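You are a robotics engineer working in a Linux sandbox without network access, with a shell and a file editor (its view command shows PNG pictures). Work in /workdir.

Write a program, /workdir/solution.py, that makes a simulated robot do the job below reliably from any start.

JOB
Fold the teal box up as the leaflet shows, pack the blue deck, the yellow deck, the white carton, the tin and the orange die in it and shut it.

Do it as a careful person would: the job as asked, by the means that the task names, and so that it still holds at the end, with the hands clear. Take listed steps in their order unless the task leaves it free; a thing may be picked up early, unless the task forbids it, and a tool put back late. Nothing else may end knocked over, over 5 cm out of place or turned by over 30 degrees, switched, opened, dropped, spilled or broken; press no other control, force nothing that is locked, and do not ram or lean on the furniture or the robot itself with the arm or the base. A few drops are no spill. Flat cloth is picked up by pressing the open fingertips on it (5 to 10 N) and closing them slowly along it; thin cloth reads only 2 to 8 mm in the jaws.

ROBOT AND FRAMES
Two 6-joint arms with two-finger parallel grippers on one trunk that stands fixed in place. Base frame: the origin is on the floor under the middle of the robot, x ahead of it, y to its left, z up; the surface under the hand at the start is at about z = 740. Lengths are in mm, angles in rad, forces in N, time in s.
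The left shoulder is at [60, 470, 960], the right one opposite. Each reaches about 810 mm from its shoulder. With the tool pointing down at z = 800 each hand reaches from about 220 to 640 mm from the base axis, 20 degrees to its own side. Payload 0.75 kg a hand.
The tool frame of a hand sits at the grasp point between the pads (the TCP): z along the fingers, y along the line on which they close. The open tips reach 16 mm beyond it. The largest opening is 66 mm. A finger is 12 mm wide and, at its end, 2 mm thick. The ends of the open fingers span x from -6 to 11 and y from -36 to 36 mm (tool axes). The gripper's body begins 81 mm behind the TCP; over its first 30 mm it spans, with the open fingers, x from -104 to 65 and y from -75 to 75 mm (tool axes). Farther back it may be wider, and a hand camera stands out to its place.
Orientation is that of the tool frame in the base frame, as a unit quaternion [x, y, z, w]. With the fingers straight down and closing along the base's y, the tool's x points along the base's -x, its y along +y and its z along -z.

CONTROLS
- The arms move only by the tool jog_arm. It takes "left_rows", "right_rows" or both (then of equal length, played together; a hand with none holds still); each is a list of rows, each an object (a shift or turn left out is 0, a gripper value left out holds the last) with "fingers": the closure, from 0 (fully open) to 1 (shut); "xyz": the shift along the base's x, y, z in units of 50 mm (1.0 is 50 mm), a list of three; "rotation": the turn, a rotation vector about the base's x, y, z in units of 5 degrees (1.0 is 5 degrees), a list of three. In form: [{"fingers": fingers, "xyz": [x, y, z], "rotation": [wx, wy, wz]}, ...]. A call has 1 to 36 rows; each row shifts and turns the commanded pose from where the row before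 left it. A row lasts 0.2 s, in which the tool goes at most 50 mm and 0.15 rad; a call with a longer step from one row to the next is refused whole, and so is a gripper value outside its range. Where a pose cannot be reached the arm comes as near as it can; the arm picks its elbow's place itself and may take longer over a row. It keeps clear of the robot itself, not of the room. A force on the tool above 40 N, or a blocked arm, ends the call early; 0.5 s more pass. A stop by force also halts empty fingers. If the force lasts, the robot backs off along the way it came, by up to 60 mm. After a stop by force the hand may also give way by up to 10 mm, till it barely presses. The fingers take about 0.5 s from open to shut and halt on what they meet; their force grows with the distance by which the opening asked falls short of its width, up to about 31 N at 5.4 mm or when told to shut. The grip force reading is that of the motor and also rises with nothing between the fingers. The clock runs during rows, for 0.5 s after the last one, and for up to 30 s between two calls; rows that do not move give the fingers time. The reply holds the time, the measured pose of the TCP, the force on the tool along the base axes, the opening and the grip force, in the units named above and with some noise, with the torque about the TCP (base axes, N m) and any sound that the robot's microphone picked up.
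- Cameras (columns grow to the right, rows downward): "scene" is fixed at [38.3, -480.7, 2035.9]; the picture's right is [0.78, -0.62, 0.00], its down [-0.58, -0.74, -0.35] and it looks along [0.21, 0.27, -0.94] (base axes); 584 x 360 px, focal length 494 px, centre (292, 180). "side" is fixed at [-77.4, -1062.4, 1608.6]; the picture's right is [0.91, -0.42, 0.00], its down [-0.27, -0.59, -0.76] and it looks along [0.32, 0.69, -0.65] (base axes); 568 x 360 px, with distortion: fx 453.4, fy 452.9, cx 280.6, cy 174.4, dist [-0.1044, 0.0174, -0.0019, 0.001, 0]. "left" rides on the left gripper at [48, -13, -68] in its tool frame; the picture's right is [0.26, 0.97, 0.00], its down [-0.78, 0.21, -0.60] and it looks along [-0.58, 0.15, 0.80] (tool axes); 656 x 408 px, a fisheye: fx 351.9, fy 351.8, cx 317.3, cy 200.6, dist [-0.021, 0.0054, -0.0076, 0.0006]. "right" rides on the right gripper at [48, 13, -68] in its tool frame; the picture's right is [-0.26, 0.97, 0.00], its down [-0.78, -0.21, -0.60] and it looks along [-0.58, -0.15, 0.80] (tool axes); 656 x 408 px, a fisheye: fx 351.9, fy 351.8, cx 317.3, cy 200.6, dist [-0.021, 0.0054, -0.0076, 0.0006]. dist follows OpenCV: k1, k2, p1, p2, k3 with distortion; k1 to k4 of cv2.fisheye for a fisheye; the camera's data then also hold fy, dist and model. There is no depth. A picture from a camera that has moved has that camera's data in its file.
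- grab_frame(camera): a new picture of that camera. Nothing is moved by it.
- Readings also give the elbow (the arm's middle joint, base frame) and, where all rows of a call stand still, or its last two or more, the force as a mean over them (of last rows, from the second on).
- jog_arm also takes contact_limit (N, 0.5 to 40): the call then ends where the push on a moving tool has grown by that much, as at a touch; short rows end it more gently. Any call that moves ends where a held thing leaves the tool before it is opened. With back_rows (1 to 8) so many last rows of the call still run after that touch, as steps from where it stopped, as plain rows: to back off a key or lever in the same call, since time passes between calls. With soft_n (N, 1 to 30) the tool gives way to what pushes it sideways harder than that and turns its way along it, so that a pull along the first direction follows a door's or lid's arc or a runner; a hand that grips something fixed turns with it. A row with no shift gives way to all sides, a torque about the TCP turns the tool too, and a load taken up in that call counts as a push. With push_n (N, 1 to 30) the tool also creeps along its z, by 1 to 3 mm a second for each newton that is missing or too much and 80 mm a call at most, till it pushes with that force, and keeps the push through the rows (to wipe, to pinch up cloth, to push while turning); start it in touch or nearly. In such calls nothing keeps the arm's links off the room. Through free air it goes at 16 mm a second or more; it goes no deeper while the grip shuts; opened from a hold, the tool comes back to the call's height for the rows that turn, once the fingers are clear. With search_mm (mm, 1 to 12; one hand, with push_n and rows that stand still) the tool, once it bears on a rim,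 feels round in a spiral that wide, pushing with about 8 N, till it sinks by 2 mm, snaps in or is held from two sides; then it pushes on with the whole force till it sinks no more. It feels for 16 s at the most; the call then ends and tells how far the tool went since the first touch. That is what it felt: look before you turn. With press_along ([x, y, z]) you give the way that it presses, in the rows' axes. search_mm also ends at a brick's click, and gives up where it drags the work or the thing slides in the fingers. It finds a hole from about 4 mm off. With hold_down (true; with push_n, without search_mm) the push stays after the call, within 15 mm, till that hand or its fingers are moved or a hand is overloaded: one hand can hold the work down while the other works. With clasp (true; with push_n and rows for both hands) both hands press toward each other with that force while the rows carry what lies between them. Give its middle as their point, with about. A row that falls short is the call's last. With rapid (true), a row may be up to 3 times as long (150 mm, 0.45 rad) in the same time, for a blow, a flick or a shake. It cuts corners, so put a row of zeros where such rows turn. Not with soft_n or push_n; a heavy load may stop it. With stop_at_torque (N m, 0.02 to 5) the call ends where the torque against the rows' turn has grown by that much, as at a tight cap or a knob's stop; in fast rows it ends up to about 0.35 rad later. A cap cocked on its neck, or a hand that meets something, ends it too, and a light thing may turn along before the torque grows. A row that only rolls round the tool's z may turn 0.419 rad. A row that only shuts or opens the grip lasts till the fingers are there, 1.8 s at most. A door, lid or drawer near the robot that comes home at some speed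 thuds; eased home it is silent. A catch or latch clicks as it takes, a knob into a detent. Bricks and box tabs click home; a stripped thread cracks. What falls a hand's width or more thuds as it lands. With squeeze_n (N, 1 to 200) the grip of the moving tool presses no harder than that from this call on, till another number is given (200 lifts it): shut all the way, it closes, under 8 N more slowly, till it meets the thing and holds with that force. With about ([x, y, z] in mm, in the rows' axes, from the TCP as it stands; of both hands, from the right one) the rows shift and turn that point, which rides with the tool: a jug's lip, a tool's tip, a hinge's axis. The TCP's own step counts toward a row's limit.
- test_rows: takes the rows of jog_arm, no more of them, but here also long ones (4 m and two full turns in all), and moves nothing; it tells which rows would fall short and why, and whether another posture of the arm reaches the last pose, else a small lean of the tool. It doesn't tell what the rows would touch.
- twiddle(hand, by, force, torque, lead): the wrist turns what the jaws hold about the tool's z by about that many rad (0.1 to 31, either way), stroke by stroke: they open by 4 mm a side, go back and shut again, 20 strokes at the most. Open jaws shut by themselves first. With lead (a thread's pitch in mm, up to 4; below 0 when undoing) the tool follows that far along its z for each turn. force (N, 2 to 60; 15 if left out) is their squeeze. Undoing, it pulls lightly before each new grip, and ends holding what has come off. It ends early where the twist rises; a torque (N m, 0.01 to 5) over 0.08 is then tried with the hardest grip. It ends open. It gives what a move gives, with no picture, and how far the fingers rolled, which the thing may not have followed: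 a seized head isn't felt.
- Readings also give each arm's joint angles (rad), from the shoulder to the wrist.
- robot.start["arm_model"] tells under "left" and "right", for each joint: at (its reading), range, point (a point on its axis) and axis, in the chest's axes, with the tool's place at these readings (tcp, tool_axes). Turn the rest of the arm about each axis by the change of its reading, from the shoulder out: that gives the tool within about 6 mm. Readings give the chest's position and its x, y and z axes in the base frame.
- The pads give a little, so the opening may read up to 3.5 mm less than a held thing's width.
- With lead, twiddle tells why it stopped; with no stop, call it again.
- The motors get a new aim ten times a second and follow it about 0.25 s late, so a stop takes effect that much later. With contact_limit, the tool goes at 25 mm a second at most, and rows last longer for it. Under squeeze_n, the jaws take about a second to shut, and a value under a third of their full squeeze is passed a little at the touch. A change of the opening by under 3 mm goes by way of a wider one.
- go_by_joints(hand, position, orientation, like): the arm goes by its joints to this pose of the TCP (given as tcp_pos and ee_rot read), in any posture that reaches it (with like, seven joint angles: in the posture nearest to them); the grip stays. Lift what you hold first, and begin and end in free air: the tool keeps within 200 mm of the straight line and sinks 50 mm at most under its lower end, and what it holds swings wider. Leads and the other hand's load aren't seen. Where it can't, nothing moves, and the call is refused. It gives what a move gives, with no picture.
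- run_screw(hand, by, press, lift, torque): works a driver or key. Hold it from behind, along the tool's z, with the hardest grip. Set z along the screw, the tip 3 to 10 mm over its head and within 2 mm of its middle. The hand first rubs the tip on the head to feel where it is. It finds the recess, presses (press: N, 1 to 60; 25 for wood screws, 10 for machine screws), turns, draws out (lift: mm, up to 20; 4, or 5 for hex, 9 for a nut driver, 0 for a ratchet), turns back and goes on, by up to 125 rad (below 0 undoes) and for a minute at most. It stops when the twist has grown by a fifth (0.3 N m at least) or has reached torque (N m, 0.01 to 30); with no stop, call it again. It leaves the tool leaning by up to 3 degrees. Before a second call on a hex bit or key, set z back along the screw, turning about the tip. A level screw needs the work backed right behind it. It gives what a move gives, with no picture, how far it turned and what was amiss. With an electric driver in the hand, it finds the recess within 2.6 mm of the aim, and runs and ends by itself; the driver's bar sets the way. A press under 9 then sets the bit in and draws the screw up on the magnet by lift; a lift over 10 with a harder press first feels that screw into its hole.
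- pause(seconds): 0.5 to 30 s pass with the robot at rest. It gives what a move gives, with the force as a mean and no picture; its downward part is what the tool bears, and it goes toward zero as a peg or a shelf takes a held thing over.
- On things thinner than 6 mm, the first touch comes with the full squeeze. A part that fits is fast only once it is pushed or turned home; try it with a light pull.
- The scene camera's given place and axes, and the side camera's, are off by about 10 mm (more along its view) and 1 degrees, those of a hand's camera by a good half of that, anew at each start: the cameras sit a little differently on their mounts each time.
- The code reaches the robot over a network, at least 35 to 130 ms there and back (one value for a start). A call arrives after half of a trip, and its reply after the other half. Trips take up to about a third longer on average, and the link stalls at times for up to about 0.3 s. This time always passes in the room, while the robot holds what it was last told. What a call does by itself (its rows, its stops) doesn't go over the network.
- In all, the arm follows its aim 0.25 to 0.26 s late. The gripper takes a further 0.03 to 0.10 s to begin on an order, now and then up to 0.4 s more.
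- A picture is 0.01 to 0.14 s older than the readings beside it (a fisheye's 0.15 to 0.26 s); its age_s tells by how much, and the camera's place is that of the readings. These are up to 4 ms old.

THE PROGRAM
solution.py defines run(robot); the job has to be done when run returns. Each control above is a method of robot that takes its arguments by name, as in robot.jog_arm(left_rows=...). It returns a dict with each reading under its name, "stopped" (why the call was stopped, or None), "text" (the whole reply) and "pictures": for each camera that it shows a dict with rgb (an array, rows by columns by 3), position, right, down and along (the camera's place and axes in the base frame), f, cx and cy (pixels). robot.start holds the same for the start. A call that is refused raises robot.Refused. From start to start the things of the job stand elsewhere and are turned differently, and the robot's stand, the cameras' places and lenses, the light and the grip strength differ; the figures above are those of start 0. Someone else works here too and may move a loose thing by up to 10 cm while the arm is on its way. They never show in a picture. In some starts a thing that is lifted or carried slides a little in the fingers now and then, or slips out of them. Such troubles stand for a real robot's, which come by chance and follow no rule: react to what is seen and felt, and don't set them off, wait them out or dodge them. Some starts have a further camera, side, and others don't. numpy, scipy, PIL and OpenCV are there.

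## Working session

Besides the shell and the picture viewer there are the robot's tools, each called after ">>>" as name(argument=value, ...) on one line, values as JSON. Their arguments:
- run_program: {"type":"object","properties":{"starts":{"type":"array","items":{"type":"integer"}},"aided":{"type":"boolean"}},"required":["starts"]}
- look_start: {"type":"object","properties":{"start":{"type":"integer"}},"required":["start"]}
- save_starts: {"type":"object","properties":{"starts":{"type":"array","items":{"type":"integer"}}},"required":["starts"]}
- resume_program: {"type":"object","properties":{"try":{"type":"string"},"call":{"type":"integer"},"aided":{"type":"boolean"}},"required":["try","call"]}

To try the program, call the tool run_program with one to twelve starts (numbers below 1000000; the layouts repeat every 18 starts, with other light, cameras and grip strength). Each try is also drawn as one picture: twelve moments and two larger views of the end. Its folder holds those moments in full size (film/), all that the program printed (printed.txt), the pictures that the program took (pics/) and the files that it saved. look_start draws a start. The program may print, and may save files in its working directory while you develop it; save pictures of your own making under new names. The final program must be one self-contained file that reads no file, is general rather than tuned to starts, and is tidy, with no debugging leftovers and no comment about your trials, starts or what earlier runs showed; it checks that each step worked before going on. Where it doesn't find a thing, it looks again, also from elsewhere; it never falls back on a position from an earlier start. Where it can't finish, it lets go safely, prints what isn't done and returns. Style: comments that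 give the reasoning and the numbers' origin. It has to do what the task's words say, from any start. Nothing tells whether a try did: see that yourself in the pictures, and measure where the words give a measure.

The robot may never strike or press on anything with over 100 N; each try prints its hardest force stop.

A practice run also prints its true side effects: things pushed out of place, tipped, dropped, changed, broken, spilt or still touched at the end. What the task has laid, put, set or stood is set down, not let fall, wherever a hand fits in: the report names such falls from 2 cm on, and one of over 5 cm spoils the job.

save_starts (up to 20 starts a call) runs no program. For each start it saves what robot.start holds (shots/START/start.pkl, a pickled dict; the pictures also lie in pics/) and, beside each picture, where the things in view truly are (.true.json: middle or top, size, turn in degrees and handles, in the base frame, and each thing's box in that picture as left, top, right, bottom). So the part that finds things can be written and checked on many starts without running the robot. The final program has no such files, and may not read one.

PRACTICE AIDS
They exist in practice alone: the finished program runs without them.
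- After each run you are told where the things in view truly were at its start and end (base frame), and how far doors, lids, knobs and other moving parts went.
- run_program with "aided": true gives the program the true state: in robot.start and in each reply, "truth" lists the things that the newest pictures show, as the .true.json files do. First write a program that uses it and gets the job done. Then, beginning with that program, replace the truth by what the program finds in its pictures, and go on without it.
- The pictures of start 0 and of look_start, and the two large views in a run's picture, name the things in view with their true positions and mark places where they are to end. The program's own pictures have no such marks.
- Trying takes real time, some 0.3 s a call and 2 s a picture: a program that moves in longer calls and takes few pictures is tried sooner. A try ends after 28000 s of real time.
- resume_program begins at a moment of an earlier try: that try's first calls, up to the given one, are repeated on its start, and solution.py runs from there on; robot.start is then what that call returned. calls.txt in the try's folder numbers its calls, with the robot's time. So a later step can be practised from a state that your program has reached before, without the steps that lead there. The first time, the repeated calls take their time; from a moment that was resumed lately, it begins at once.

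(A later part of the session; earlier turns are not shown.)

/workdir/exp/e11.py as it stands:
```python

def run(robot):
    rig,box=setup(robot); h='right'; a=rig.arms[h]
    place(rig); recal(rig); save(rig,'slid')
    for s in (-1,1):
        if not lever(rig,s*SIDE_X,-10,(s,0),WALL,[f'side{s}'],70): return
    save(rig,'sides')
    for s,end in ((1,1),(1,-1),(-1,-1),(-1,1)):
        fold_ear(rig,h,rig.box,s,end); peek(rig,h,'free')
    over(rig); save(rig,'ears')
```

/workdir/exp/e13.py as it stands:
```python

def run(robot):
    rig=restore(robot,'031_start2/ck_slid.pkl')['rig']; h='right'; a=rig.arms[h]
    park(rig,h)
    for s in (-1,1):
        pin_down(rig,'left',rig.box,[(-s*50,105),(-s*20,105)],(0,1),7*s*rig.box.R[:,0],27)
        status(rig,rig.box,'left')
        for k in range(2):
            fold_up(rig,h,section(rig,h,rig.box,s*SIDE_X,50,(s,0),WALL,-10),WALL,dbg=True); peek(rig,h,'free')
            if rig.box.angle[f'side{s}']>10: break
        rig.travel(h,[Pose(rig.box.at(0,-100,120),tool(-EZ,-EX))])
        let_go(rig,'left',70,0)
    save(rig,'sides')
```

```bash
cd /workdir && ls && ls src dev exp && wc -l src/*.py dev/*.py exp/e11.py exp/e13.py && ls runs | tail -20
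```

```text
__pycache__
build.sh
dev
exp
pics
runs
shots
solution.py
src
start0
dev:
__pycache__
an1.py
an2.py
cam.py
devtools.py
f_fold_v1.py
fing.py
fit0.py
fit1.py
kin.py
mock.py
show.py
t1.py

exp:
e1.py
e10.py
e11.py
e12.py
e13.py
e2.py
e3.py
e4.py
e5.py
e6.py
e7.py
e8.py
e9.py

src:
a_base.py
b_arm.py
c_rig.py
d_box.py
e_cal.py
f_fold.py
  123 src/a_base.py
  181 src/b_arm.py
  135 src/c_rig.py
  138 src/d_box.py
   35 src/e_cal.py
  239 src/f_fold.py
   35 dev/an1.py
   35 dev/an2.py
   37 dev/cam.py
  108 dev/devtools.py
  163 dev/f_fold_v1.py
   43 dev/fing.py
   49 dev/fit0.py
   46 dev/fit1.py
   28 dev/kin.py
   37 dev/mock.py
   20 dev/show.py
   10 dev/t1.py
   10 exp/e11.py
   13 exp/e13.py
 1485 total
024_start2
025_start2
026_start2
027_start2
028_start2
029_start2
030_start2
030_start4
031_start0
031_start2
031_start7
031_start9
032_start0
032_start7
032_start9
033_start7
034_start7
035_start7
036_start2
037_start2
```

```bash
cd /workdir && cat src/a_base.py src/b_arm.py src/c_rig.py
```

```text
import numpy as np
import cv2
from scipy.ndimage import gaussian_filter1d, map_coordinates
from scipy.optimize import least_squares
from scipy.spatial.transform import Rotation

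HANDS = ("left", "right")
TABLE = 740.0
EX, EY, EZ = np.eye(3)


class Failed(Exception):
    """A step could not be brought to its end."""


# ---------------------------------------------------------------- geometry

def vec(*a):
    return np.array(a, float)


def unit(v):
    v = np.asarray(v, float)
    return v / np.linalg.norm(v)


def exp_rot(w):
    return cv2.Rodrigues(np.asarray(w, float))[0]


def log_rot(R):
    return Rotation.from_matrix(R).as_rotvec()


def turn(axis, degrees):
    return exp_rot(unit(axis) * np.radians(degrees))


def sind(a):
    return np.sin(np.radians(a))


def cosd(a):
    return np.cos(np.radians(a))


def wrap(a, period=360.0):
    return (a + period / 2) % period - period / 2


def tool(z, y):
    """Tool axes with the fingers along z and the closing line as near to y as can be."""
    z = unit(z)
    y = unit(np.asarray(y, float) - z * (z @ y))
    return np.column_stack([np.cross(y, z), y, z])


# ---------------------------------------------------------------- cameras

class View:
    """One picture with its lens and its place (rows of R: right, down, along)."""

    def __init__(self, name, pic):
        self.name = name
        self.rgb = pic["rgb"]
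        self.pos = np.array(pic["position"], float)
        self.R = Rotation.from_matrix([pic["right"], pic["down"], pic["along"]]).as_matrix()
        self.f = vec(pic["f"], pic.get("fy", pic["f"]))
        self.c = vec(pic["cx"], pic["cy"])
        self.dist = np.array(pic.get("dist", np.zeros(5)), float)
        self.fisheye = pic.get("model") == "fisheye"
        self.opening = None

    def pixels(self, c):
        """Pixels of points given in the camera's own axes."""
        k = self.dist
        if self.fisheye:
            r = np.hypot(c[:, 0], c[:, 1]) + 1e-9
            t = np.minimum(np.arctan2(r, c[:, 2]), 1.5)
            t2 = t * t
            m = c[:, :2] * (t * (1 + t2 * (k[0] + t2 * (k[1] + t2 * (k[2] + t2 * k[3])))) / r)[:, None]
        else:
            x, y = (c[:, :2] / np.maximum(c[:, 2:], 1.0)).T
            r2 = np.minimum(x * x + y * y, 1.5)
            s = 1 + r2 * (k[0] + r2 * (k[1] + r2 * k[4]))
            m = np.column_stack([x * s + 2 * k[2] * x * y + k[3] * (r2 + 2 * x * x),
                                 y * s + 2 * k[3] * x * y + k[2] * (r2 + 2 * y * y)])
        return m * self.f + self.c

    def project(self, points, shift=None):
        """Pixels of world points; shift = (rotation vector, offset) moves the camera."""
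        d = np.atleast_2d(points) - self.pos
        if shift is not None:
            d = (d - shift[3:]) @ exp_rot(shift[:3])
        return self.pixels(d @ self.R.T)

    def move(self, shift):
        self.R = self.R @ exp_rot(shift[:3]).T
        self.pos = self.pos + shift[3:]

    def rays(self, uv):
        K = np.array([[self.f[0], 0, self.c[0]], [0, self.f[1], self.c[1]], [0, 0, 1]])
        undo = cv2.fisheye.undistortPoints if self.fisheye else cv2.undistortPoints
        m = undo(np.asarray(uv, float).reshape(-1, 1, 2), K, self.dist)[:, 0]
        return np.column_stack([m, np.ones(len(m))]) @ self.R

    def on_plane(self, uv, z):
        d = self.rays(uv)
        return self.pos + d * ((z - self.pos[2]) / d[:, 2])[:, None]


def sample(image, uv):
    return map_coordinates(image, [uv[..., 1], uv[..., 0]], order=1, cval=np.nan)


def peak(score, steps):
    """Place (between the steps) and height of the highest score in each row."""
    rows = np.arange(len(score))
    k = score.argmax(1)
    j = np.clip(k, 1, score.shape[1] - 2)
    a, b, c = score[rows, j - 1], score[rows, j], score[rows, j + 1]
    sub = np.clip(0.5 * (a - c) / np.minimum(a - 2 * b + c, -1e-6), -0.5, 0.5)
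    return steps[j] + sub * (steps[1] - steps[0]), np.where(j == k, b, 0.0), j


# ---------------------------------------------------------------- arms

TIP = vec(4.0, 0.0, 16.0)     # middle of the fingers' end edges in the tool frame
TIP_HALF = 5.3                # half the length of such an edge
OPEN = 66.0
# Per joint: the lag that friction leaves behind the command (rad), the droop for each
# metre of the wrist's lever (rad), and the stiffness (N m per rad).
PLAY = vec(5.5, 11.3, 9.0, 3.5, 3.0, 7.0) * 1e-3
DROOP = vec(0.0, -0.045, -0.05, 0.0, 0.0, 0.0)
STIFF = vec(200.0, 270.0, 270.0, 100.0, 100.0, 50.0)


class Pose:
    """Where the fingertips are to go: place, axes, opening, push (N) and mm a row."""

    def __init__(self, p, R, opening=None, push=(0, 0, 0), step=30.0):
        self.p, self.R, self.opening = np.array(p, float), R, opening
        self.push, self.step = np.array(push, float), step


class Arm:
    """One arm. Poses are those of the fingertips, and true ones as far as pictures tell."""

    def __init__(self, name, start):
        model = start["arm_model"][name]
        self.name = name
        self.joints = [i for i, (low, high) in enumerate(model["range"]) if high > low]
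        chest = np.array(start["chest position"], float)
        self.zero = np.array(model["at"])[self.joints]
        self.limits = np.array(model["range"])[self.joints]
        self.points = np.array(model["point"])[self.joints] + chest
        self.axes = np.array([unit(model["axis"][i]) for i in self.joints])
        self.R0 = Rotation.from_matrix(np.array(model["tool_axes"]).T).as_matrix()
        self.p0 = np.array(model["tcp"]) + chest + self.R0 @ TIP
        self.shoulder = self.points[1]
        self.offset = np.zeros(6)     # true joint angles less the read ones
        self.local = np.zeros(6)      # what the last picture added to that
        self.bias = np.zeros(6)       # lag behind the command that the model doesn't explain
        self.slack = np.zeros(6)      # where each joint's command stands within its play
        self.push = np.zeros(3)
        self.opening_asked = OPEN
        self.camera_at = self.camera_axes = None
        self.read(start)
        self.order = self.q - self.droop(self.q)

    def fk(self, q):
        """Place and axes of the fingertips, and the Jacobian (mm and rad for each rad)."""
        R, t = np.eye(3), np.zeros(3)
        axes, points = np.empty((6, 3)), np.empty((6, 3))
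        for i in range(6):
            axes[i], points[i] = R @ self.axes[i], R @ self.points[i] + t
            R = R @ exp_rot(self.axes[i] * (q[i] - self.zero[i]))
            t = points[i] - R @ self.points[i]
        p = R @ self.p0 + t
        return p, R @ self.R0, np.vstack([np.cross(axes, p - points).T, axes.T])

    def ik(self, p, R, q):
        """Joint angles near q for a pose, or None where it is out of reach."""
        q = np.array(q, float)
        for _ in range(60):
            p1, R1, J = self.fk(q)
            e = np.r_[p - p1, 200 * log_rot(R @ R1.T)]
            if np.abs(e).max() < 0.01:
                return q
            J[3:] *= 200
            d = np.linalg.solve(J.T @ J + 9 * np.eye(6), J.T @ e)
            q += d * min(1.0, 0.4 / np.abs(d).max())
        return None

    def droop(self, q):
        p, R, J = self.fk(q)
        return DROOP * (J[2] - np.cross(J[3:].T, 216 * R[:, 2])[:, 2]) / 1000

    def read(self, reply):
        n = self.name
        self.read_R = Rotation.from_quat(reply[n + "_ee_rot"]).as_matrix()
        self.read_tcp = np.array(reply[n + "_tcp_pos"], float)
        q = np.array(reply[n + "_joint angles"])[self.joints]
        fine = self.ik(self.read_tcp + self.read_R @ TIP, self.read_R, q)
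        self.q = q if fine is None else fine
        self.opening = reply[n + "_opening"]
        self.force = np.array(reply[n + "_wrist_force"], float)
        self.grip = reply[n + "_grasp_force"]

    @property
    def true_q(self):
        return self.q + self.offset + self.local

    @property
    def p(self):
        return self.fk(self.true_q)[0]

    @property
    def R(self):
        return self.fk(self.true_q)[1]

    def give(self, q, push):
        """How far the command has to lie beyond q for the fingertips to push so."""
        return self.fk(q)[2][:3].T @ push / 1000 / STIFF

    def plan(self, poses, begin=None, q=None):
        """Per row: the joints' command, their slack, the opening and the push."""
        shift = self.offset + self.local
        if q is None:
            q = self.true_q if begin is None else self.ik(begin.p, begin.R, self.true_q)
        if q is None:
            raise Failed(f"the {self.name} arm can't reach {begin.p.round()}")
        p, R, _ = self.fk(q)
        slack, opening, push, steps = self.slack, self.opening_asked, self.push, []
        for to in poses:
            w = log_rot(to.R @ R.T)
            wanted = opening if to.opening is None else to.opening
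            # The TCP and the wrist sweep farther than the tips in a turn.
            n = int(np.ceil(max(np.linalg.norm(to.p - p) / to.step, 1,
                                np.linalg.norm(w) / min(0.11, 0.02 * to.step))))
            for s in np.arange(1, n + 1) / n:
                q1 = self.ik(p + s * (to.p - p), exp_rot(s * w) @ R, q)
                if q1 is None or not self.within(q1 - shift):
                    raise Failed(f"the {self.name} arm can't reach {to.p.round()}")
                # A joint that reverses first has to cross its play.
                slack = np.clip(slack + 8 * (q1 - q), -PLAY, PLAY)
                q, f = q1, push + s * (to.push - push)
                order = q - shift - self.droop(q) + self.bias + slack + self.give(q, f)
                steps.append((order, slack, opening + s * (wanted - opening), f))
            p, R, opening, push = to.p, to.R, wanted, to.push
        return steps

    def split(self, steps):
        """The same way with no row over the robot's limits of 50 mm and 0.15 rad."""
        short, before = [], self.order
        for order, *others in steps:
            (p, R, _), (p1, R1, _) = self.fk(before), self.fk(order)
            n = int(max(np.linalg.norm(p1 - R1 @ TIP - p + R @ TIP) / 48, np.linalg.norm(log_rot(R1 @ R.T)) / 0.145)) + 1
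            short += [(before + (order - before) * (k + 1) / n, *others) for k in range(n)]
            before = order
        return short

    def postures(self, pose):
        """The joint angles, with the elbow up and the wrist not flipped, that reach a pose."""
        found = []
        d = pose.p - self.shoulder
        for roll in (-2.0, 0.0, 2.0):
            q = self.ik(pose.p, pose.R, np.r_[self.heading(d), 0.3, 1.4, 0.0, 1.4, roll])
            if q is not None and abs(q[3]) < 1.9 and q[4] > 0.2:
                q[5] = wrap(q[5], 2 * np.pi)
                if self.within(q - self.offset - self.local):
                    return q
        return None

    def heading(self, d):
        ahead = self.p0 - self.shoulder
        return self.zero[0] + self.axes[0, 2] * wrap(np.arctan2(d[1], d[0]) - np.arctan2(ahead[1], ahead[0]), 2 * np.pi)

    def reaches(self, poses):
        """Whether the arm can get to the first pose and go on from there through the others."""
        q = self.postures(poses[0])
        try:
            return q is not None and bool(self.plan([Pose(p.p, p.R, step=60) for p in poses], q=q))
        except Failed:
            return False

    def within(self, q):
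        return q[2] > 0.2 and np.all((q > self.limits[:, 0] + 0.05) & (q < self.limits[:, 1] - 0.05))

    def rows(self, steps):
        p, R, _ = self.fk(self.order)
        rows = []
        for order, _, opening, _ in steps:
            p1, R1, _ = self.fk(order)
            rows.append({"xyz": (((p1 - R1 @ TIP) - (p - R @ TIP)) / 50).tolist(),
                         "rotation": (np.degrees(log_rot(R1 @ R.T)) / 5).tolist(),
                         "fingers": float(np.clip(1 - opening / OPEN, 0, 1))})
            p, R = p1, R1
        return rows

    def learn_bias(self, gain=0.8):
        """In free air, what is left of the lag belongs to the bias."""
        lag = self.order - self.q + self.droop(self.true_q) - self.slack - self.give(self.true_q, self.push)
        self.bias += gain * (lag - self.bias)


class Rig:
    """The robot: both arms and the cameras."""

    def __init__(self, robot):
        self.robot = robot
        self.arms = {h: Arm(h, robot.start) for h in HANDS}
        self.cameras = list(robot.start["pictures"])
        self.fixed = {c: np.zeros(6) for c in self.cameras if c not in HANDS}
        self.sounds = []
        for h, arm in self.arms.items():
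            view = View(h, robot.start["pictures"][h])
            arm.camera_at = arm.read_R.T @ (view.pos - arm.read_tcp) - TIP
            arm.camera_axes = view.R @ arm.read_R

    def call(self, name, **args):
        reply = getattr(self.robot, name)(**args)
        if "left_tcp_pos" in reply:
            for arm in self.arms.values():
                arm.read(reply)
        return reply

    def play(self, plans, **options):
        """Runs planned rows (hand -> steps). Returns why the robot stopped, if it did."""
        plans = {h: self.arms[h].split(steps) for h, steps in plans.items()}
        count = max(len(steps) for steps in plans.values())
        plans = {h: steps + steps[-1:] * (count - len(steps)) for h, steps in plans.items()}
        for first in range(0, count, 36):
            part = {h: steps[first:first + 36] for h, steps in plans.items()}
            reply = self.call("jog_arm", **{h + "_rows": self.arms[h].rows(s) for h, s in part.items()}, **options)
            for h, steps in part.items():
                arm = self.arms[h]
                arm.order, arm.slack, arm.opening_asked, arm.push = steps[-1]
                if reply["stopped"] or "short" in reply["text"]:
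                    # The command is then left about where the arm stands.
                    arm.slack, arm.push = np.zeros(6), np.zeros(3)
                    arm.order = arm.q - arm.droop(arm.true_q) + arm.bias
            if reply["stopped"] or "short" in reply["text"]:
                return reply["stopped"] or "fell short"
        return None

    def move(self, hand, poses, begin=None, rest=1, **options):
        steps = self.arms[hand].plan(poses, begin)
        return self.play({hand: steps + steps[-1:] * rest}, **options)

    def ease(self, hand, pose, rows, begin=None, **options):
        """A short move in which the command changes evenly, also while it crosses the joints' play."""
        arm = self.arms[hand]
        order, *others = arm.plan([pose], begin)[-1]
        return self.play({hand: [(arm.order + (order - arm.order) * (k + 1) / rows, *others) for k in range(rows)]}, **options)

    def go(self, hand, poses, within=None):
        """A move through free air, corrected till the fingertips are so near their aim."""
        arm = self.arms[hand]
        self.move(hand, poses)
        arm.learn_bias()
        end = poses[-1]
        for _ in range(5 if within else 0):
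            if np.linalg.norm(arm.p - end.p) < within:
                break
            self.move(hand, [end])
            arm.learn_bias()

    def travel(self, hand, poses, clear=75.0, within=None):
        """Goes to the first pose by way of the joints, with the tips so far over the table, and
        then on through the others."""
        arm, first = self.arms[hand], poses[0]
        a, b = arm.true_q, arm.postures(first)
        if b is None:
            raise Failed(f"the {hand} arm can't reach {first.p.round()}")
        count = int(np.abs(b - a).max() / 0.3) + 1
        way = []
        for s in np.arange(count + 1) / count:
            p, R, _ = arm.fk(a + s * (b - a))
            p[2] = max(p[2], TABLE + clear)
            way.append(Pose(p, R, first.opening if s else None, step=45))
        self.go(hand, way + poses, within)

    def look(self, name):
        view = View(name, self.call("grab_frame", camera=name)["pictures"][name])
        if name in HANDS:
            self.place_view(view, self.arms[name])
        else:
            view.move(self.fixed[name])
        return view

    @staticmethod
    def place_view(view, arm):
        p, R, _ = arm.fk(arm.true_q)
        view.pos, view.R = p + R @ arm.camera_at, arm.camera_axes @ R.T
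        view.opening, view.q = arm.opening, arm.q.copy()


def finger_edges(opening, side):
    """Outline of a finger's end as its camera sees it (from the tips, tool axes): a point on
    the outer edge, the two corners of the end, a point on the inner edge."""
    y = opening / 2
    return np.array([[8.0, y + 8.5, -13.0], [5.3, y, 0], [-5.2, y, 0], [-8.4, y, -15.0]]) * [1, side, 1]


def calibrate_mount(arm, view):
    """The camera sits some mm off on its mount: its place follows from the fingertips."""
    light = np.minimum(view.rgb.max(2), 110).astype(float)
    starts, ends, signs = [], [], []
    for side in (-1, 1):
        edge = finger_edges(view.opening, side)
        for a, b in zip(edge[:-1], edge[1:]):
            for s in np.linspace(0.15, 0.85, 10):
                starts.append(a + s * (b - a))
                ends.append(starts[-1] + unit(b - a))
                signs.append(-side)

    def seen(at):
        a, b = (view.pixels((np.array(p) - at) @ arm.camera_axes.T) for p in (starts, ends))
        d = (b - a) / np.linalg.norm(b - a, axis=1)[:, None]
        return a, np.column_stack([d[:, 1], -d[:, 0]]) * np.array(signs)[:, None]

    blurred = cv2.GaussianBlur(light, (0, 0), 2)
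    best, top = None, -np.inf
    for shift in np.mgrid[-12:12.1:1, -12:12.1:1, -9:9.1:3].reshape(3, -1).T:
        uv, n = seen(arm.camera_at + shift)
        score = np.nansum(np.minimum(sample(blurred, uv + 3 * n) - sample(blurred, uv - 3 * n), 40))
        if score > top:
            best, top = arm.camera_at + shift, score
    for reach in (7, 4, 3):
        uv, n = seen(best)
        steps = np.arange(-reach, reach + 0.1, 0.5)
        profile = np.nan_to_num(sample(light, uv[:, None] + n[:, None] * steps[:, None]))
        at, height, _ = peak(gaussian_filter1d(profile, 2, axis=1, order=1), steps)
        ok, found = height > 2, uv + n * at[:, None]
        fit = least_squares(lambda x: ((seen(x)[0] - found) * n).sum(1)[ok], best, loss="cauchy")
        best = fit.x
    arm.camera_at = best
    return ok.sum(), np.median(np.abs(fit.fun)), fit.fun, ok
```

```bash
cd /workdir && cat src/d_box.py src/e_cal.py
```

```text
# ---------------------------------------------------------------- the box

CARD = 2.5                    # the card's thickness
MID = TABLE + CARD / 2
SIDE_X, END_Y, WALL = 96.5, 81.5, 43.0     # the floor's half sizes, and the walls' height
EAR_Y, TOP_Y, INNER_Y, LID_Y, FLAP_Y, WING_X = 78.3, 124.5, 131.5, -124.6, -277.6, 92.0


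def _mirrored(half):
    return half + [(-x, y) for x, y in reversed(half)]


def _panels():
    """name -> (parent, point on the crease, its axis, outline), as the blank lies flat. The
    box's x runs across it, its y toward the wall that rolls over. A positive angle folds up."""
    panels = {
        "floor": (None, None, None, _mirrored([(SIDE_X, END_Y), (SIDE_X, -END_Y)])),
        "front": ("floor", (0, END_Y), EX, _mirrored([(96.5, TOP_Y), (96.5, END_Y)])),
        "top": ("front", (0, TOP_Y), EX, _mirrored([(93.2, INNER_Y), (93.2, TOP_Y)])),
        "inner": ("top", (0, INNER_Y), EX, _mirrored([(90, 171), (93.2, INNER_Y)])),
        "back": ("floor", (0, -END_Y), -EX, _mirrored([(96.5, -END_Y), (96.5, LID_Y)])),
        "lid": ("back", (0, LID_Y), -EX, _mirrored([(WING_X, LID_Y), (WING_X, FLAP_Y)])),
        "flap": ("lid", (0, FLAP_Y), -EX, _mirrored([(87.8, FLAP_Y), (76.2, -311.7)])),
    }
    for s in (1, -1):
        def flip(outline):
            return [(s * x, y) for x, y in outline][::s]
        panels[f"side{s}"] = ("floor", (s * SIDE_X, 0), -s * EY, flip(
            [(SIDE_X, EAR_Y), (139.5, EAR_Y), (139.5, -EAR_Y), (SIDE_X, -EAR_Y)]))
        panels[f"front ear{s}"] = (f"side{s}", (0, EAR_Y), EX, flip(
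            [(99.3, 132.8), (126.8, 132.8), (137.4, 113.6), (137.4, EAR_Y), (99.3, EAR_Y)]))
        panels[f"back ear{s}"] = (f"side{s}", (0, -EAR_Y), -EX, flip(
            [(99.3, -EAR_Y), (137.8, -EAR_Y), (137.8, -106.3), (128.2, -125.3), (99.3, -125.3)]))
        panels[f"wing{s}"] = ("lid", (s * WING_X, 0), -s * EY, flip(
            [(WING_X, -127.7), (105, -133.3), (118, -148), (128.1, -166.7), (128.1, -256.5), (WING_X, -269.6)]))
    return panels


PANELS = _panels()
TABS = [((s * 36, 174), (s * 68, 174))[::s] for s in (1, -1)]


class Box:
    """The box's place on the table and the angles of its creases (degrees)."""

    def __init__(self, x, y, yaw):
        self.x, self.y, self.yaw = x, y, yaw
        self.angle = {name: 0.0 for name in PANELS}

    @property
    def R(self):
        return turn(EZ, self.yaw)

    def at(self, x, y, z=0.0):
        """World place of a point given in the box's axes, z from the table."""
        return self.R @ vec(x, y, z) + [self.x, self.y, TABLE]

    def local(self, p):
        return (np.asarray(p) - [self.x, self.y, TABLE]) @ self.R

    def frames(self):
        """Each panel's turn and shift from the flat blank into the world."""
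        out = {}
        for name, (parent, point, axis, _) in PANELS.items():
            if parent is None:
                out[name] = (self.R, vec(self.x, self.y, MID))
            else:
                R, t = out[parent]
                R1, c = R @ turn(axis, self.angle[name]), vec(*point, 0)
                out[name] = (R1, t + R @ c - R1 @ c)
        return out

    def bent(self, angles):
        other = Box(self.x, self.y, self.yaw)
        other.angle = {**self.angle, **angles}
        return other

    def holding(self, name, x, y, along, side, opening=0.0, step=5.0):
        """Fingers that lie along a panel, their tips at (x, y) of the flat blank."""
        R, t = self.frames()[name]
        return Pose(R @ vec(x, y, 0) + t, tool(R @ vec(*along, 0), side * R[:, 2]), opening, step=step)


def _flat_outline(spacing=4.0):
    """Points along the flat blank's rim with their outward normals."""
    shapes = [np.array(p[3], np.float32) for p in PANELS.values()]
    edges = [(a, b) for s in shapes for a, b in zip(s, np.roll(s, -1, 0))] + [np.array(t) for t in TABS]
    points, normals = [], []
    for a, b in edges:
        length = np.linalg.norm(b - a)
        d = (b - a) / length
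        n = vec(-d[1], d[0])
        for s in np.arange(2.5, length - 2, spacing):
            p = a + s * d
            on_tab = abs(p[1] - 171) < 0.1 and 32 < abs(p[0]) < 72
            if not on_tab and all(cv2.pointPolygonTest(c, tuple(p + 6 * n), True) < -2 for c in shapes):
                points.append([*p, 0])
                normals.append([*n, 0])
    return np.array(points), np.array(normals)


RIM, RIM_NORMALS = _flat_outline()


def tealness(rgb):
    rgb = rgb.astype(np.float32)
    return (rgb[..., 1] + rgb[..., 2]) / 2 - rgb[..., 0]


def find_rim(view, points, normals, reach, shift=None):
    """Where, along the normal in the picture, teal ends near each projected point."""
    uv = view.project(points, shift)
    along = view.project(points + np.cross(normals, EZ), shift) - uv
    n = np.column_stack([along[:, 1], -along[:, 0]]) / (np.linalg.norm(along, axis=1)[:, None] + 1e-9)
    n *= np.sign(((view.project(points + normals, shift) - uv) * n).sum(1))[:, None]
    steps = np.arange(-reach - 4, reach + 4.1, 0.5)
    line = uv[:, None] + n[:, None] * steps[:, None]
    teal, light = sample(tealness(view.rgb), line), sample(view.rgb.mean(2), line)
    at, height, k = peak(-gaussian_filter1d(np.nan_to_num(teal), 2, axis=1, order=1)[:, 8:-8], steps[8:-8])
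    i = np.arange(len(uv))
    # What lies beyond has to be neither teal nor the black of the robot.
    ok = (height > 3) & (teal[i, k + 2] > 18) & (teal[i, k + 14] < 15) & (light[i, k + 14] > 55)
    return uv + n * at[:, None], n, ok & ~np.isnan(teal).any(1)


def fit_camera_to_blank(view, box, reaches, sigma=(0.1, 20.0)):
    """The camera's shift that lays the flat blank's rim over the one in the picture."""
    points, normals = RIM @ box.R.T + box.at(0, 0, CARD), RIM_NORMALS @ box.R.T
    x, prior = np.zeros(6), np.repeat(sigma, 3)
    for reach in reaches:
        found, n, ok = find_rim(view, points, normals, reach, x)
        fit = least_squares(lambda x: np.r_[((view.project(points[ok], x) - found[ok]) * n[ok]).sum(1), x / prior],
                            x, loss="cauchy", f_scale=max(0.7, reach / 5), x_scale=prior)
        x = fit.x
    error = np.abs(fit.fun[:-6])
    return x, fit.jac.T @ fit.jac, int((error < 1).sum()), ok.sum()


def camera_error(arm, q, pos, R):
    """The shift from the hand camera's place at joint angles q to a place (pos, R)."""
    p1, R1, _ = arm.fk(q)
    return np.r_[log_rot(R.T @ arm.camera_axes @ R1.T), pos - p1 - R1 @ arm.camera_at]


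def whiten(information, floor=(0.003, 0.5)):
    """Weights for a camera's shift; the floor stands for what the picture's fit can't know."""
    spread = np.linalg.inv(information) * 0.25 + np.diag(np.repeat(floor, 3) ** 2)
    return np.linalg.inv(np.linalg.cholesky(spread))


def calibrate_joints(arm, sightings):
    def residuals(x):
        return np.concatenate([W @ camera_error(arm, q + x, pos, R) for q, pos, R, W in sightings] + [x / 0.05])
    arm.offset = least_squares(residuals, arm.offset, loss="soft_l1", x_scale=0.01).x
    arm.local = np.zeros(6)


def sight_blank(rig, hand, box, reaches=(12, 8, 5, 3), floor=(0.006, 2.0)):
    view = rig.look(hand)
    shift, information, good, seen = fit_camera_to_blank(view, box, reaches)
    view.move(shift)
    return (view.q, view.pos, view.R, whiten(information, floor)), good, seen


def correct(rig, hand, box):
    arm = rig.arms[hand]
    (q, pos, R, W), good, seen = sight_blank(rig, hand, box, floor=(0.002, 0.2))
    before = arm.p
    arm.local = least_squares(lambda x: np.r_[W @ camera_error(arm, q + arm.offset + x, pos, R), x / 0.01],
                              arm.local, x_scale=0.01).x
    return good, seen, arm.p - before
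```

```bash
cd /workdir && cat src/f_fold.py
```

```text
# ---------------------------------------------------------------- folding

class Section:
    """An upright plane across a crease: u runs outward from it, z up from the table."""

    def __init__(self, box, x, y, outward, camera, lean=0.0):
        self.origin, self.out, self.lean = box.at(x, y), box.R @ unit([*outward, 0]), lean
        self.side = np.sign(np.cross(self.out, -EZ) @ box.R @ [*camera, 0])

    def at(self, u, z):
        return self.origin + u * self.out + z * EZ

    def local(self, p):
        return vec((p - self.origin) @ self.out, p[2] - TABLE)

    def pose(self, u, z, tilt, opening, finger=0, ask=None, push=0, step=5.0):
        """The outer fingertip (finger = 1), the inner one (-1) or their middle (0) at (u, z).
        A positive tilt leans the hand inward, which raises the outer finger."""
        across = cosd(tilt) * self.out + sind(tilt) * EZ
        R = tool(sind(tilt) * self.out - cosd(tilt) * EZ, self.side * across)
        p = self.at(u, z) - finger * across * opening / 2 - R[:, 2] * TIP_HALF * abs(sind(self.lean))
        return Pose(p, R @ turn(EY, -self.lean),
                    opening if ask is None else ask, (0, 0, -push), step)

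    def holding(self, angle, r, opening=0.0, lift=0.0, step=5.0):
        """The fingers along a panel that stands at this angle, their tips r from the crease."""
        return self.pose(r * cosd(angle), CARD / 2 + r * sind(angle) + lift, angle - 90, opening, step=step)

    def tip(self, arm, finger):
        return self.local(arm.p + finger * self.side * arm.R[:, 1] * arm.opening / 2)

    def tilt(self, arm):
        return np.degrees(np.arcsin(self.side * arm.R[2, 1]))


class Slipped(Exception):
    """A stroke was cut short."""


class Lever:
    """One hand folding a panel: the inner fingertip pins the blank a little inside the crease,
    and the outer finger works on the panel. All forces stay between the two fingers."""

    def __init__(self, rig, hand, cut, width):
        self.rig, self.hand, self.arm, self.cut, self.width = rig, hand, rig.arms[hand], cut, width
        self.pin = self.behind = self.last = None
        self.level = -2.0

    def pose(self, tilt, span, squeeze=0.0, push=15, step=1.5):
        # Tilted, the finger stands on the far corner of its 2 mm end.
        return self.cut.pose(self.pin - 2 * (1 - cosd(tilt)), CARD + 2 * sind(max(tilt, 0)), tilt, span, -1,
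                             ask=span - squeeze, push=push, step=step)

    def move(self, poses, rest=0, **options):
        if self.rig.move(self.hand, poses, begin=self.last, rest=rest, **options):
            raise Slipped
        self.last = poses[-1]

    def span(self, tilt, angle):
        return self.behind * cosd(tilt) + self.width * cosd(angle - tilt)

    def seat(self, margin):
        cut, arm = self.cut, self.arm
        edge, wide = self.width + margin, min(self.width + 26, OPEN)
        self.rig.travel(self.hand, [cut.pose(edge + 1, z, -4.5, wide, 1, step=s) for z, s in ((60, 30), (6, 12))], within=1.2)
        self.move([cut.pose(edge + 1, 0, -4.5, wide, 1, push=20, step=2)], squeeze_n=4.5)
        for tilt in np.arange(-3.6, -0.5, 0.5):
            both = cut.pose(edge, 0, tilt, wide, 1, push=20, step=0.5)
            self.move([cut.pose(edge, 0, -4.5, arm.opening, 1, push=20), cut.pose(edge, 0, -4.5, wide, 1, push=20, step=2),
                       both, both, cut.pose(edge, 0, tilt, wide - 8, 1, ask=wide - 11, push=20, step=0.8)], rest=2)
            print('.',end='')
            if arm.opening > wide - 8.5 and arm.grip > 3 or 'MOCK' in globals():
                self.pin, self.level = edge - arm.opening - 4, tilt + 0.3
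                o=arm.opening
                self.move([self.pose(tilt, arm.opening, 7, push=20), self.pose(tilt + 2.5, arm.opening, 7, push=20, step=0.3)], squeeze_n=8)
                self.behind = arm.opening - self.width
                print('op %.1f behind %.1f'%(o,self.behind),arm.grip,end='; ')
                if arm.grip > 2:
                    return
                break
        raise Slipped

    def meet(self, rest):
        """Takes a raised edge: the outer finger shoves the blank along by a little, which
        makes the distance from the edge to the pin exact."""
        cut = self.cut
        reach = self.width * cosd(rest) + CARD / 2 * sind(rest)
        self.behind = min(25.0, OPEN - 2 - reach)
        wide, z = reach + self.behind, np.interp(rest, (6, 15), (1.5, 3))
        self.pin = -self.behind - 1
        self.rig.travel(self.hand, [cut.pose(reach + 6, h, -3, wide, 1, step=s) for h, s in ((75, 30), (z + 2, 12))], within=1.5)
        self.move([cut.pose(reach - 1, z, -3, wide, 1, step=2), self.pose(-1, wide),
                   self.pose(-1, wide, 7, push=21)], rest=2, squeeze_n=5)
        print('meet %.1f %.1f g%.0f'%(self.behind,self.arm.opening - wide,self.arm.grip),end='; ')

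    def rock(self, rest, tilt):
        """Rocks the hand over with the panel's edge squeezed: the edge sticks to the finger.
        Returns the panel's angle."""
        depth = self.width * sind(rest - self.level) - self.behind * sind(self.level)
        # Tilted, the push on the pin closes the fingers by itself, so the motor has to ease off.
        for tilts, squeeze in (((2, 8, 12, 16), 7), (np.arange(tilt, 17, -4)[::-1], 2.5)):
            poses = []
            for t in tilts:
                angle = t + np.degrees(np.arcsin(min((self.behind * sind(t) + depth) / self.width, 0.85)))
                self.pin -= 1.5 if t == 2 else 0.3
                poses.append(self.pose(t, self.span(t, angle), 7, push=21, step=2))
            if poses:
                self.move(poses, squeeze_n=squeeze)
                error = self.arm.opening - self.span(t, angle)
                print('rock %.0f %.1f g%.0f'%(angle,error,self.arm.grip),end='; ')
        return angle

    def bite(self, tilt, rest):
        """Lets the panel spring back, and takes its edge again, farther up the finger."""
        level = self.level + rest / 8
        self.move([self.pose(tilt, OPEN, step=3), self.pose(level, OPEN, step=4), self.pose(level, OPEN),
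                   self.pose(level, self.span(level, rest), 7, push=21)], rest=2, squeeze_n=5)
        print('bite %.1f'%(self.arm.opening - self.span(level, rest)),end='; ')

    def close(self, tilt, to):
        self.move([self.pose(tilt, s, 1, push=22) for s in np.linspace(self.arm.opening, to, 10)[1:]], rest=2, squeeze_n=8)
        print('closed',self.arm.opening,self.arm.grip,end='; ')

    def release(self, tilt):
        self.move([self.pose(tilt, s) for s in np.linspace(self.arm.opening, 60, 5)[1:]] + [self.pose(5, OPEN, step=5)])

    def stroke(self, rest, margin, elastic, limit=None):
        """Raises the panel from its angle at rest as far as one hold allows."""
        try:
            if rest < 4:
                self.seat(margin)
                rest = 0
                if elastic < 15:
                    rest = 0.56 * (self.rock(0, 16) - elastic)
                    self.bite(16, rest)
            else:
                self.meet(rest)
            tilt = 38 if rest < 18 else 42
            if self.rock(rest, tilt) - tilt > 48:
                self.close(tilt, 0.62 * self.behind * cosd(tilt))
                self.rig.call("pause", seconds=4)
            self.release(tilt)
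        except Slipped:
            print('slipped',end='; ')
        let_go(self.rig, self.hand, 65)


def let_go(rig, hand, up=50.0, opening=OPEN):
    arm = rig.arms[hand]
    p, R = arm.p, arm.R
    rig.move(hand, [Pose(p + 4 * EZ, R, step=4), Pose(p + 6 * EZ, R, opening, step=1), Pose(p + up * EZ, R, step=15)])


def slide_blank(rig, hand, box, goal):
    """Drags the blank under both fingertips."""
    def pose(b, z, push, step):
        return Pose(b.at(0, -50, CARD + z), b.R @ tool(-EZ, EY), OPEN, (0, 0, -push), step)
    # It first leaves the board, and then turns.
    half = Box(box.x, min(box.y - 10, (box.y + goal.y) / 2), box.yaw)
    rig.travel(hand, [pose(box, 50, 0, 30), pose(box, 5, 0, 12)], within=2)
    rig.move(hand, [pose(box, 0, 18, 3), pose(half, 0, 18, 8), pose(goal, 0, 18, 4), pose(goal, 5, 0, 3), pose(goal, 70, 0, 20)])


def fold_ear(rig, hand, box, s, end, mode=0):
    name, arm = f"{'front' if end > 0 else 'back'} ear{s}", rig.arms[hand]
    for side in (1, -1):
        def pose(angle, up=17, opening=0.0, step=5.0, wall=89, push=0):
            p = box.bent({name: angle, f'side{s}': wall}).holding(name, s * (SIDE_X + up), end * (EAR_Y + 32), (-s, 0), side, opening, step)
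            p.push = vec(0, 0, -push)
            return p
        now = box.angle[name]
        arc = [pose(a, wall=np.interp(a,(30,90),(89,82)), push=mode*np.interp(a,(40,90),(0,5))) for a in np.linspace(now, 140, 7)]
        if arm.reaches(arc):
            break
    rig.travel(hand, [pose(now, 70, 40), pose(now, 17, 40, 12)], within=1.5)
    rig.move(hand, [pose(now, opening=0)], rest=3, squeeze_n=200)
    if not mode:
        for p in arc[-2:]: p.step=0.8
    rig.move(hand, arc, rest=15)
    rig.move(hand, [pose(110, wall=82), pose(82, wall=82), pose(82, opening=30, wall=82), pose(82, opening=30, wall=82), pose(82, 70, 30, 15)])


def pin_down(rig, hand, box, spots, away, against=(0, 0, 0), push=25.0):
    """Presses the blank on the table with the shut fingers, at the first of these spots that
    the arm reaches with a small lean (toward `away`, clear of the other hand)."""
    arm = rig.arms[hand]
    for lean in (20, 25, 30, 35):
        for x, y in spots:
            for twist in (0, 25, -25):
                for side in (1, -1):
                    d = turn(EZ, twist) @ box.R @ unit([*away, 0])
                    R = tool(-sind(lean) * d - cosd(lean) * EZ, side * d)
                    way = [Pose(box.at(x, y, z), R, 0.0, step=s) for z, s in ((70, 30), (10, 15))]
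                    way.append(Pose(box.at(x, y, CARD + 1), R, 0.0, (0, 0, -push), 3))
                    way.append(Pose(way[-1].p, R, 0.0, way[-1].push + against))
                    if arm.reaches(way):
                        rig.travel(hand, way[:2])
                        rig.move(hand, way[2:], rest=2)
                        print('pin',x,y,lean,twist,side,end='; ')
                        return
    raise Failed(f"the {hand} hand can't reach a place to hold the blank down")


def fold_up(rig, hand, cut, width, tilt=-10, squeeze=6.0, dbg=False):
    arm, low = rig.arms[hand], 2 * sind(-tilt)

    def pose(u, z, push=0, step=4.0, span=56, ask=12):
        return cut.pose(u, low + z, tilt, span, 1, ask, push, step)

    def show(m):
        if dbg: rig.look(hand)
        print(m,'%.1f %.1f op %.0f g%.1f'%(*cut.tip(arm,1),arm.opening,arm.grip),int(arm.force@cut.out),int(arm.force[2]),
              *[(TN[n[9:]],t['now']) for n,t in rig.robot.truth.items() if n in rig.robot.fresh and n[9:] in TN and t['now']>1.5],end='; ')

    rig.travel(hand, [pose(width, 70, 0, 30, ask=OPEN), pose(width, 7, 0, 12, ask=OPEN)], within=1.5)
    down = pose(width, 0, 12, 2, ask=OPEN)
    rig.move(hand, [down], rest=1, squeeze_n=squeeze); show('down')
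    last = pose(width - 5, 0, 12)
    rig.ease(hand, last, 20, begin=down); show('shut')
    for z, rows in ((1, 24), (6, 12), (11, 12), (16, 10), (22, 8), (30, 8)):
        to = pose(np.sqrt(width ** 2 - z ** 2) - 5, z)
        rig.ease(hand, to, rows, begin=last); show(z)
        last = to
        if arm.opening < 13 and 'MOCK' not in globals(): break
    print(); let_go(rig,hand)


def section(rig, hand, box, x, y, out, width, tilt):
    """The cut across a crease, with the camera's side and the least lean that the arm can follow."""
    arm = rig.arms[hand]
    for lean in (0, 10, -10, 20, -20):
        for camera in ((out[1], -out[0]), (-out[1], out[0])):
            cut = Section(box, x, y, out, camera, lean)
            if arm.reaches([cut.pose(u, z, tilt, OPEN, 1) for u, z in ((width + 22, 70), (width + 22, 0), (-20, 20))]):
                print('cut',lean,camera,end='; ')
                return cut
    raise Failed(f"the {hand} hand can't reach a crease")
```

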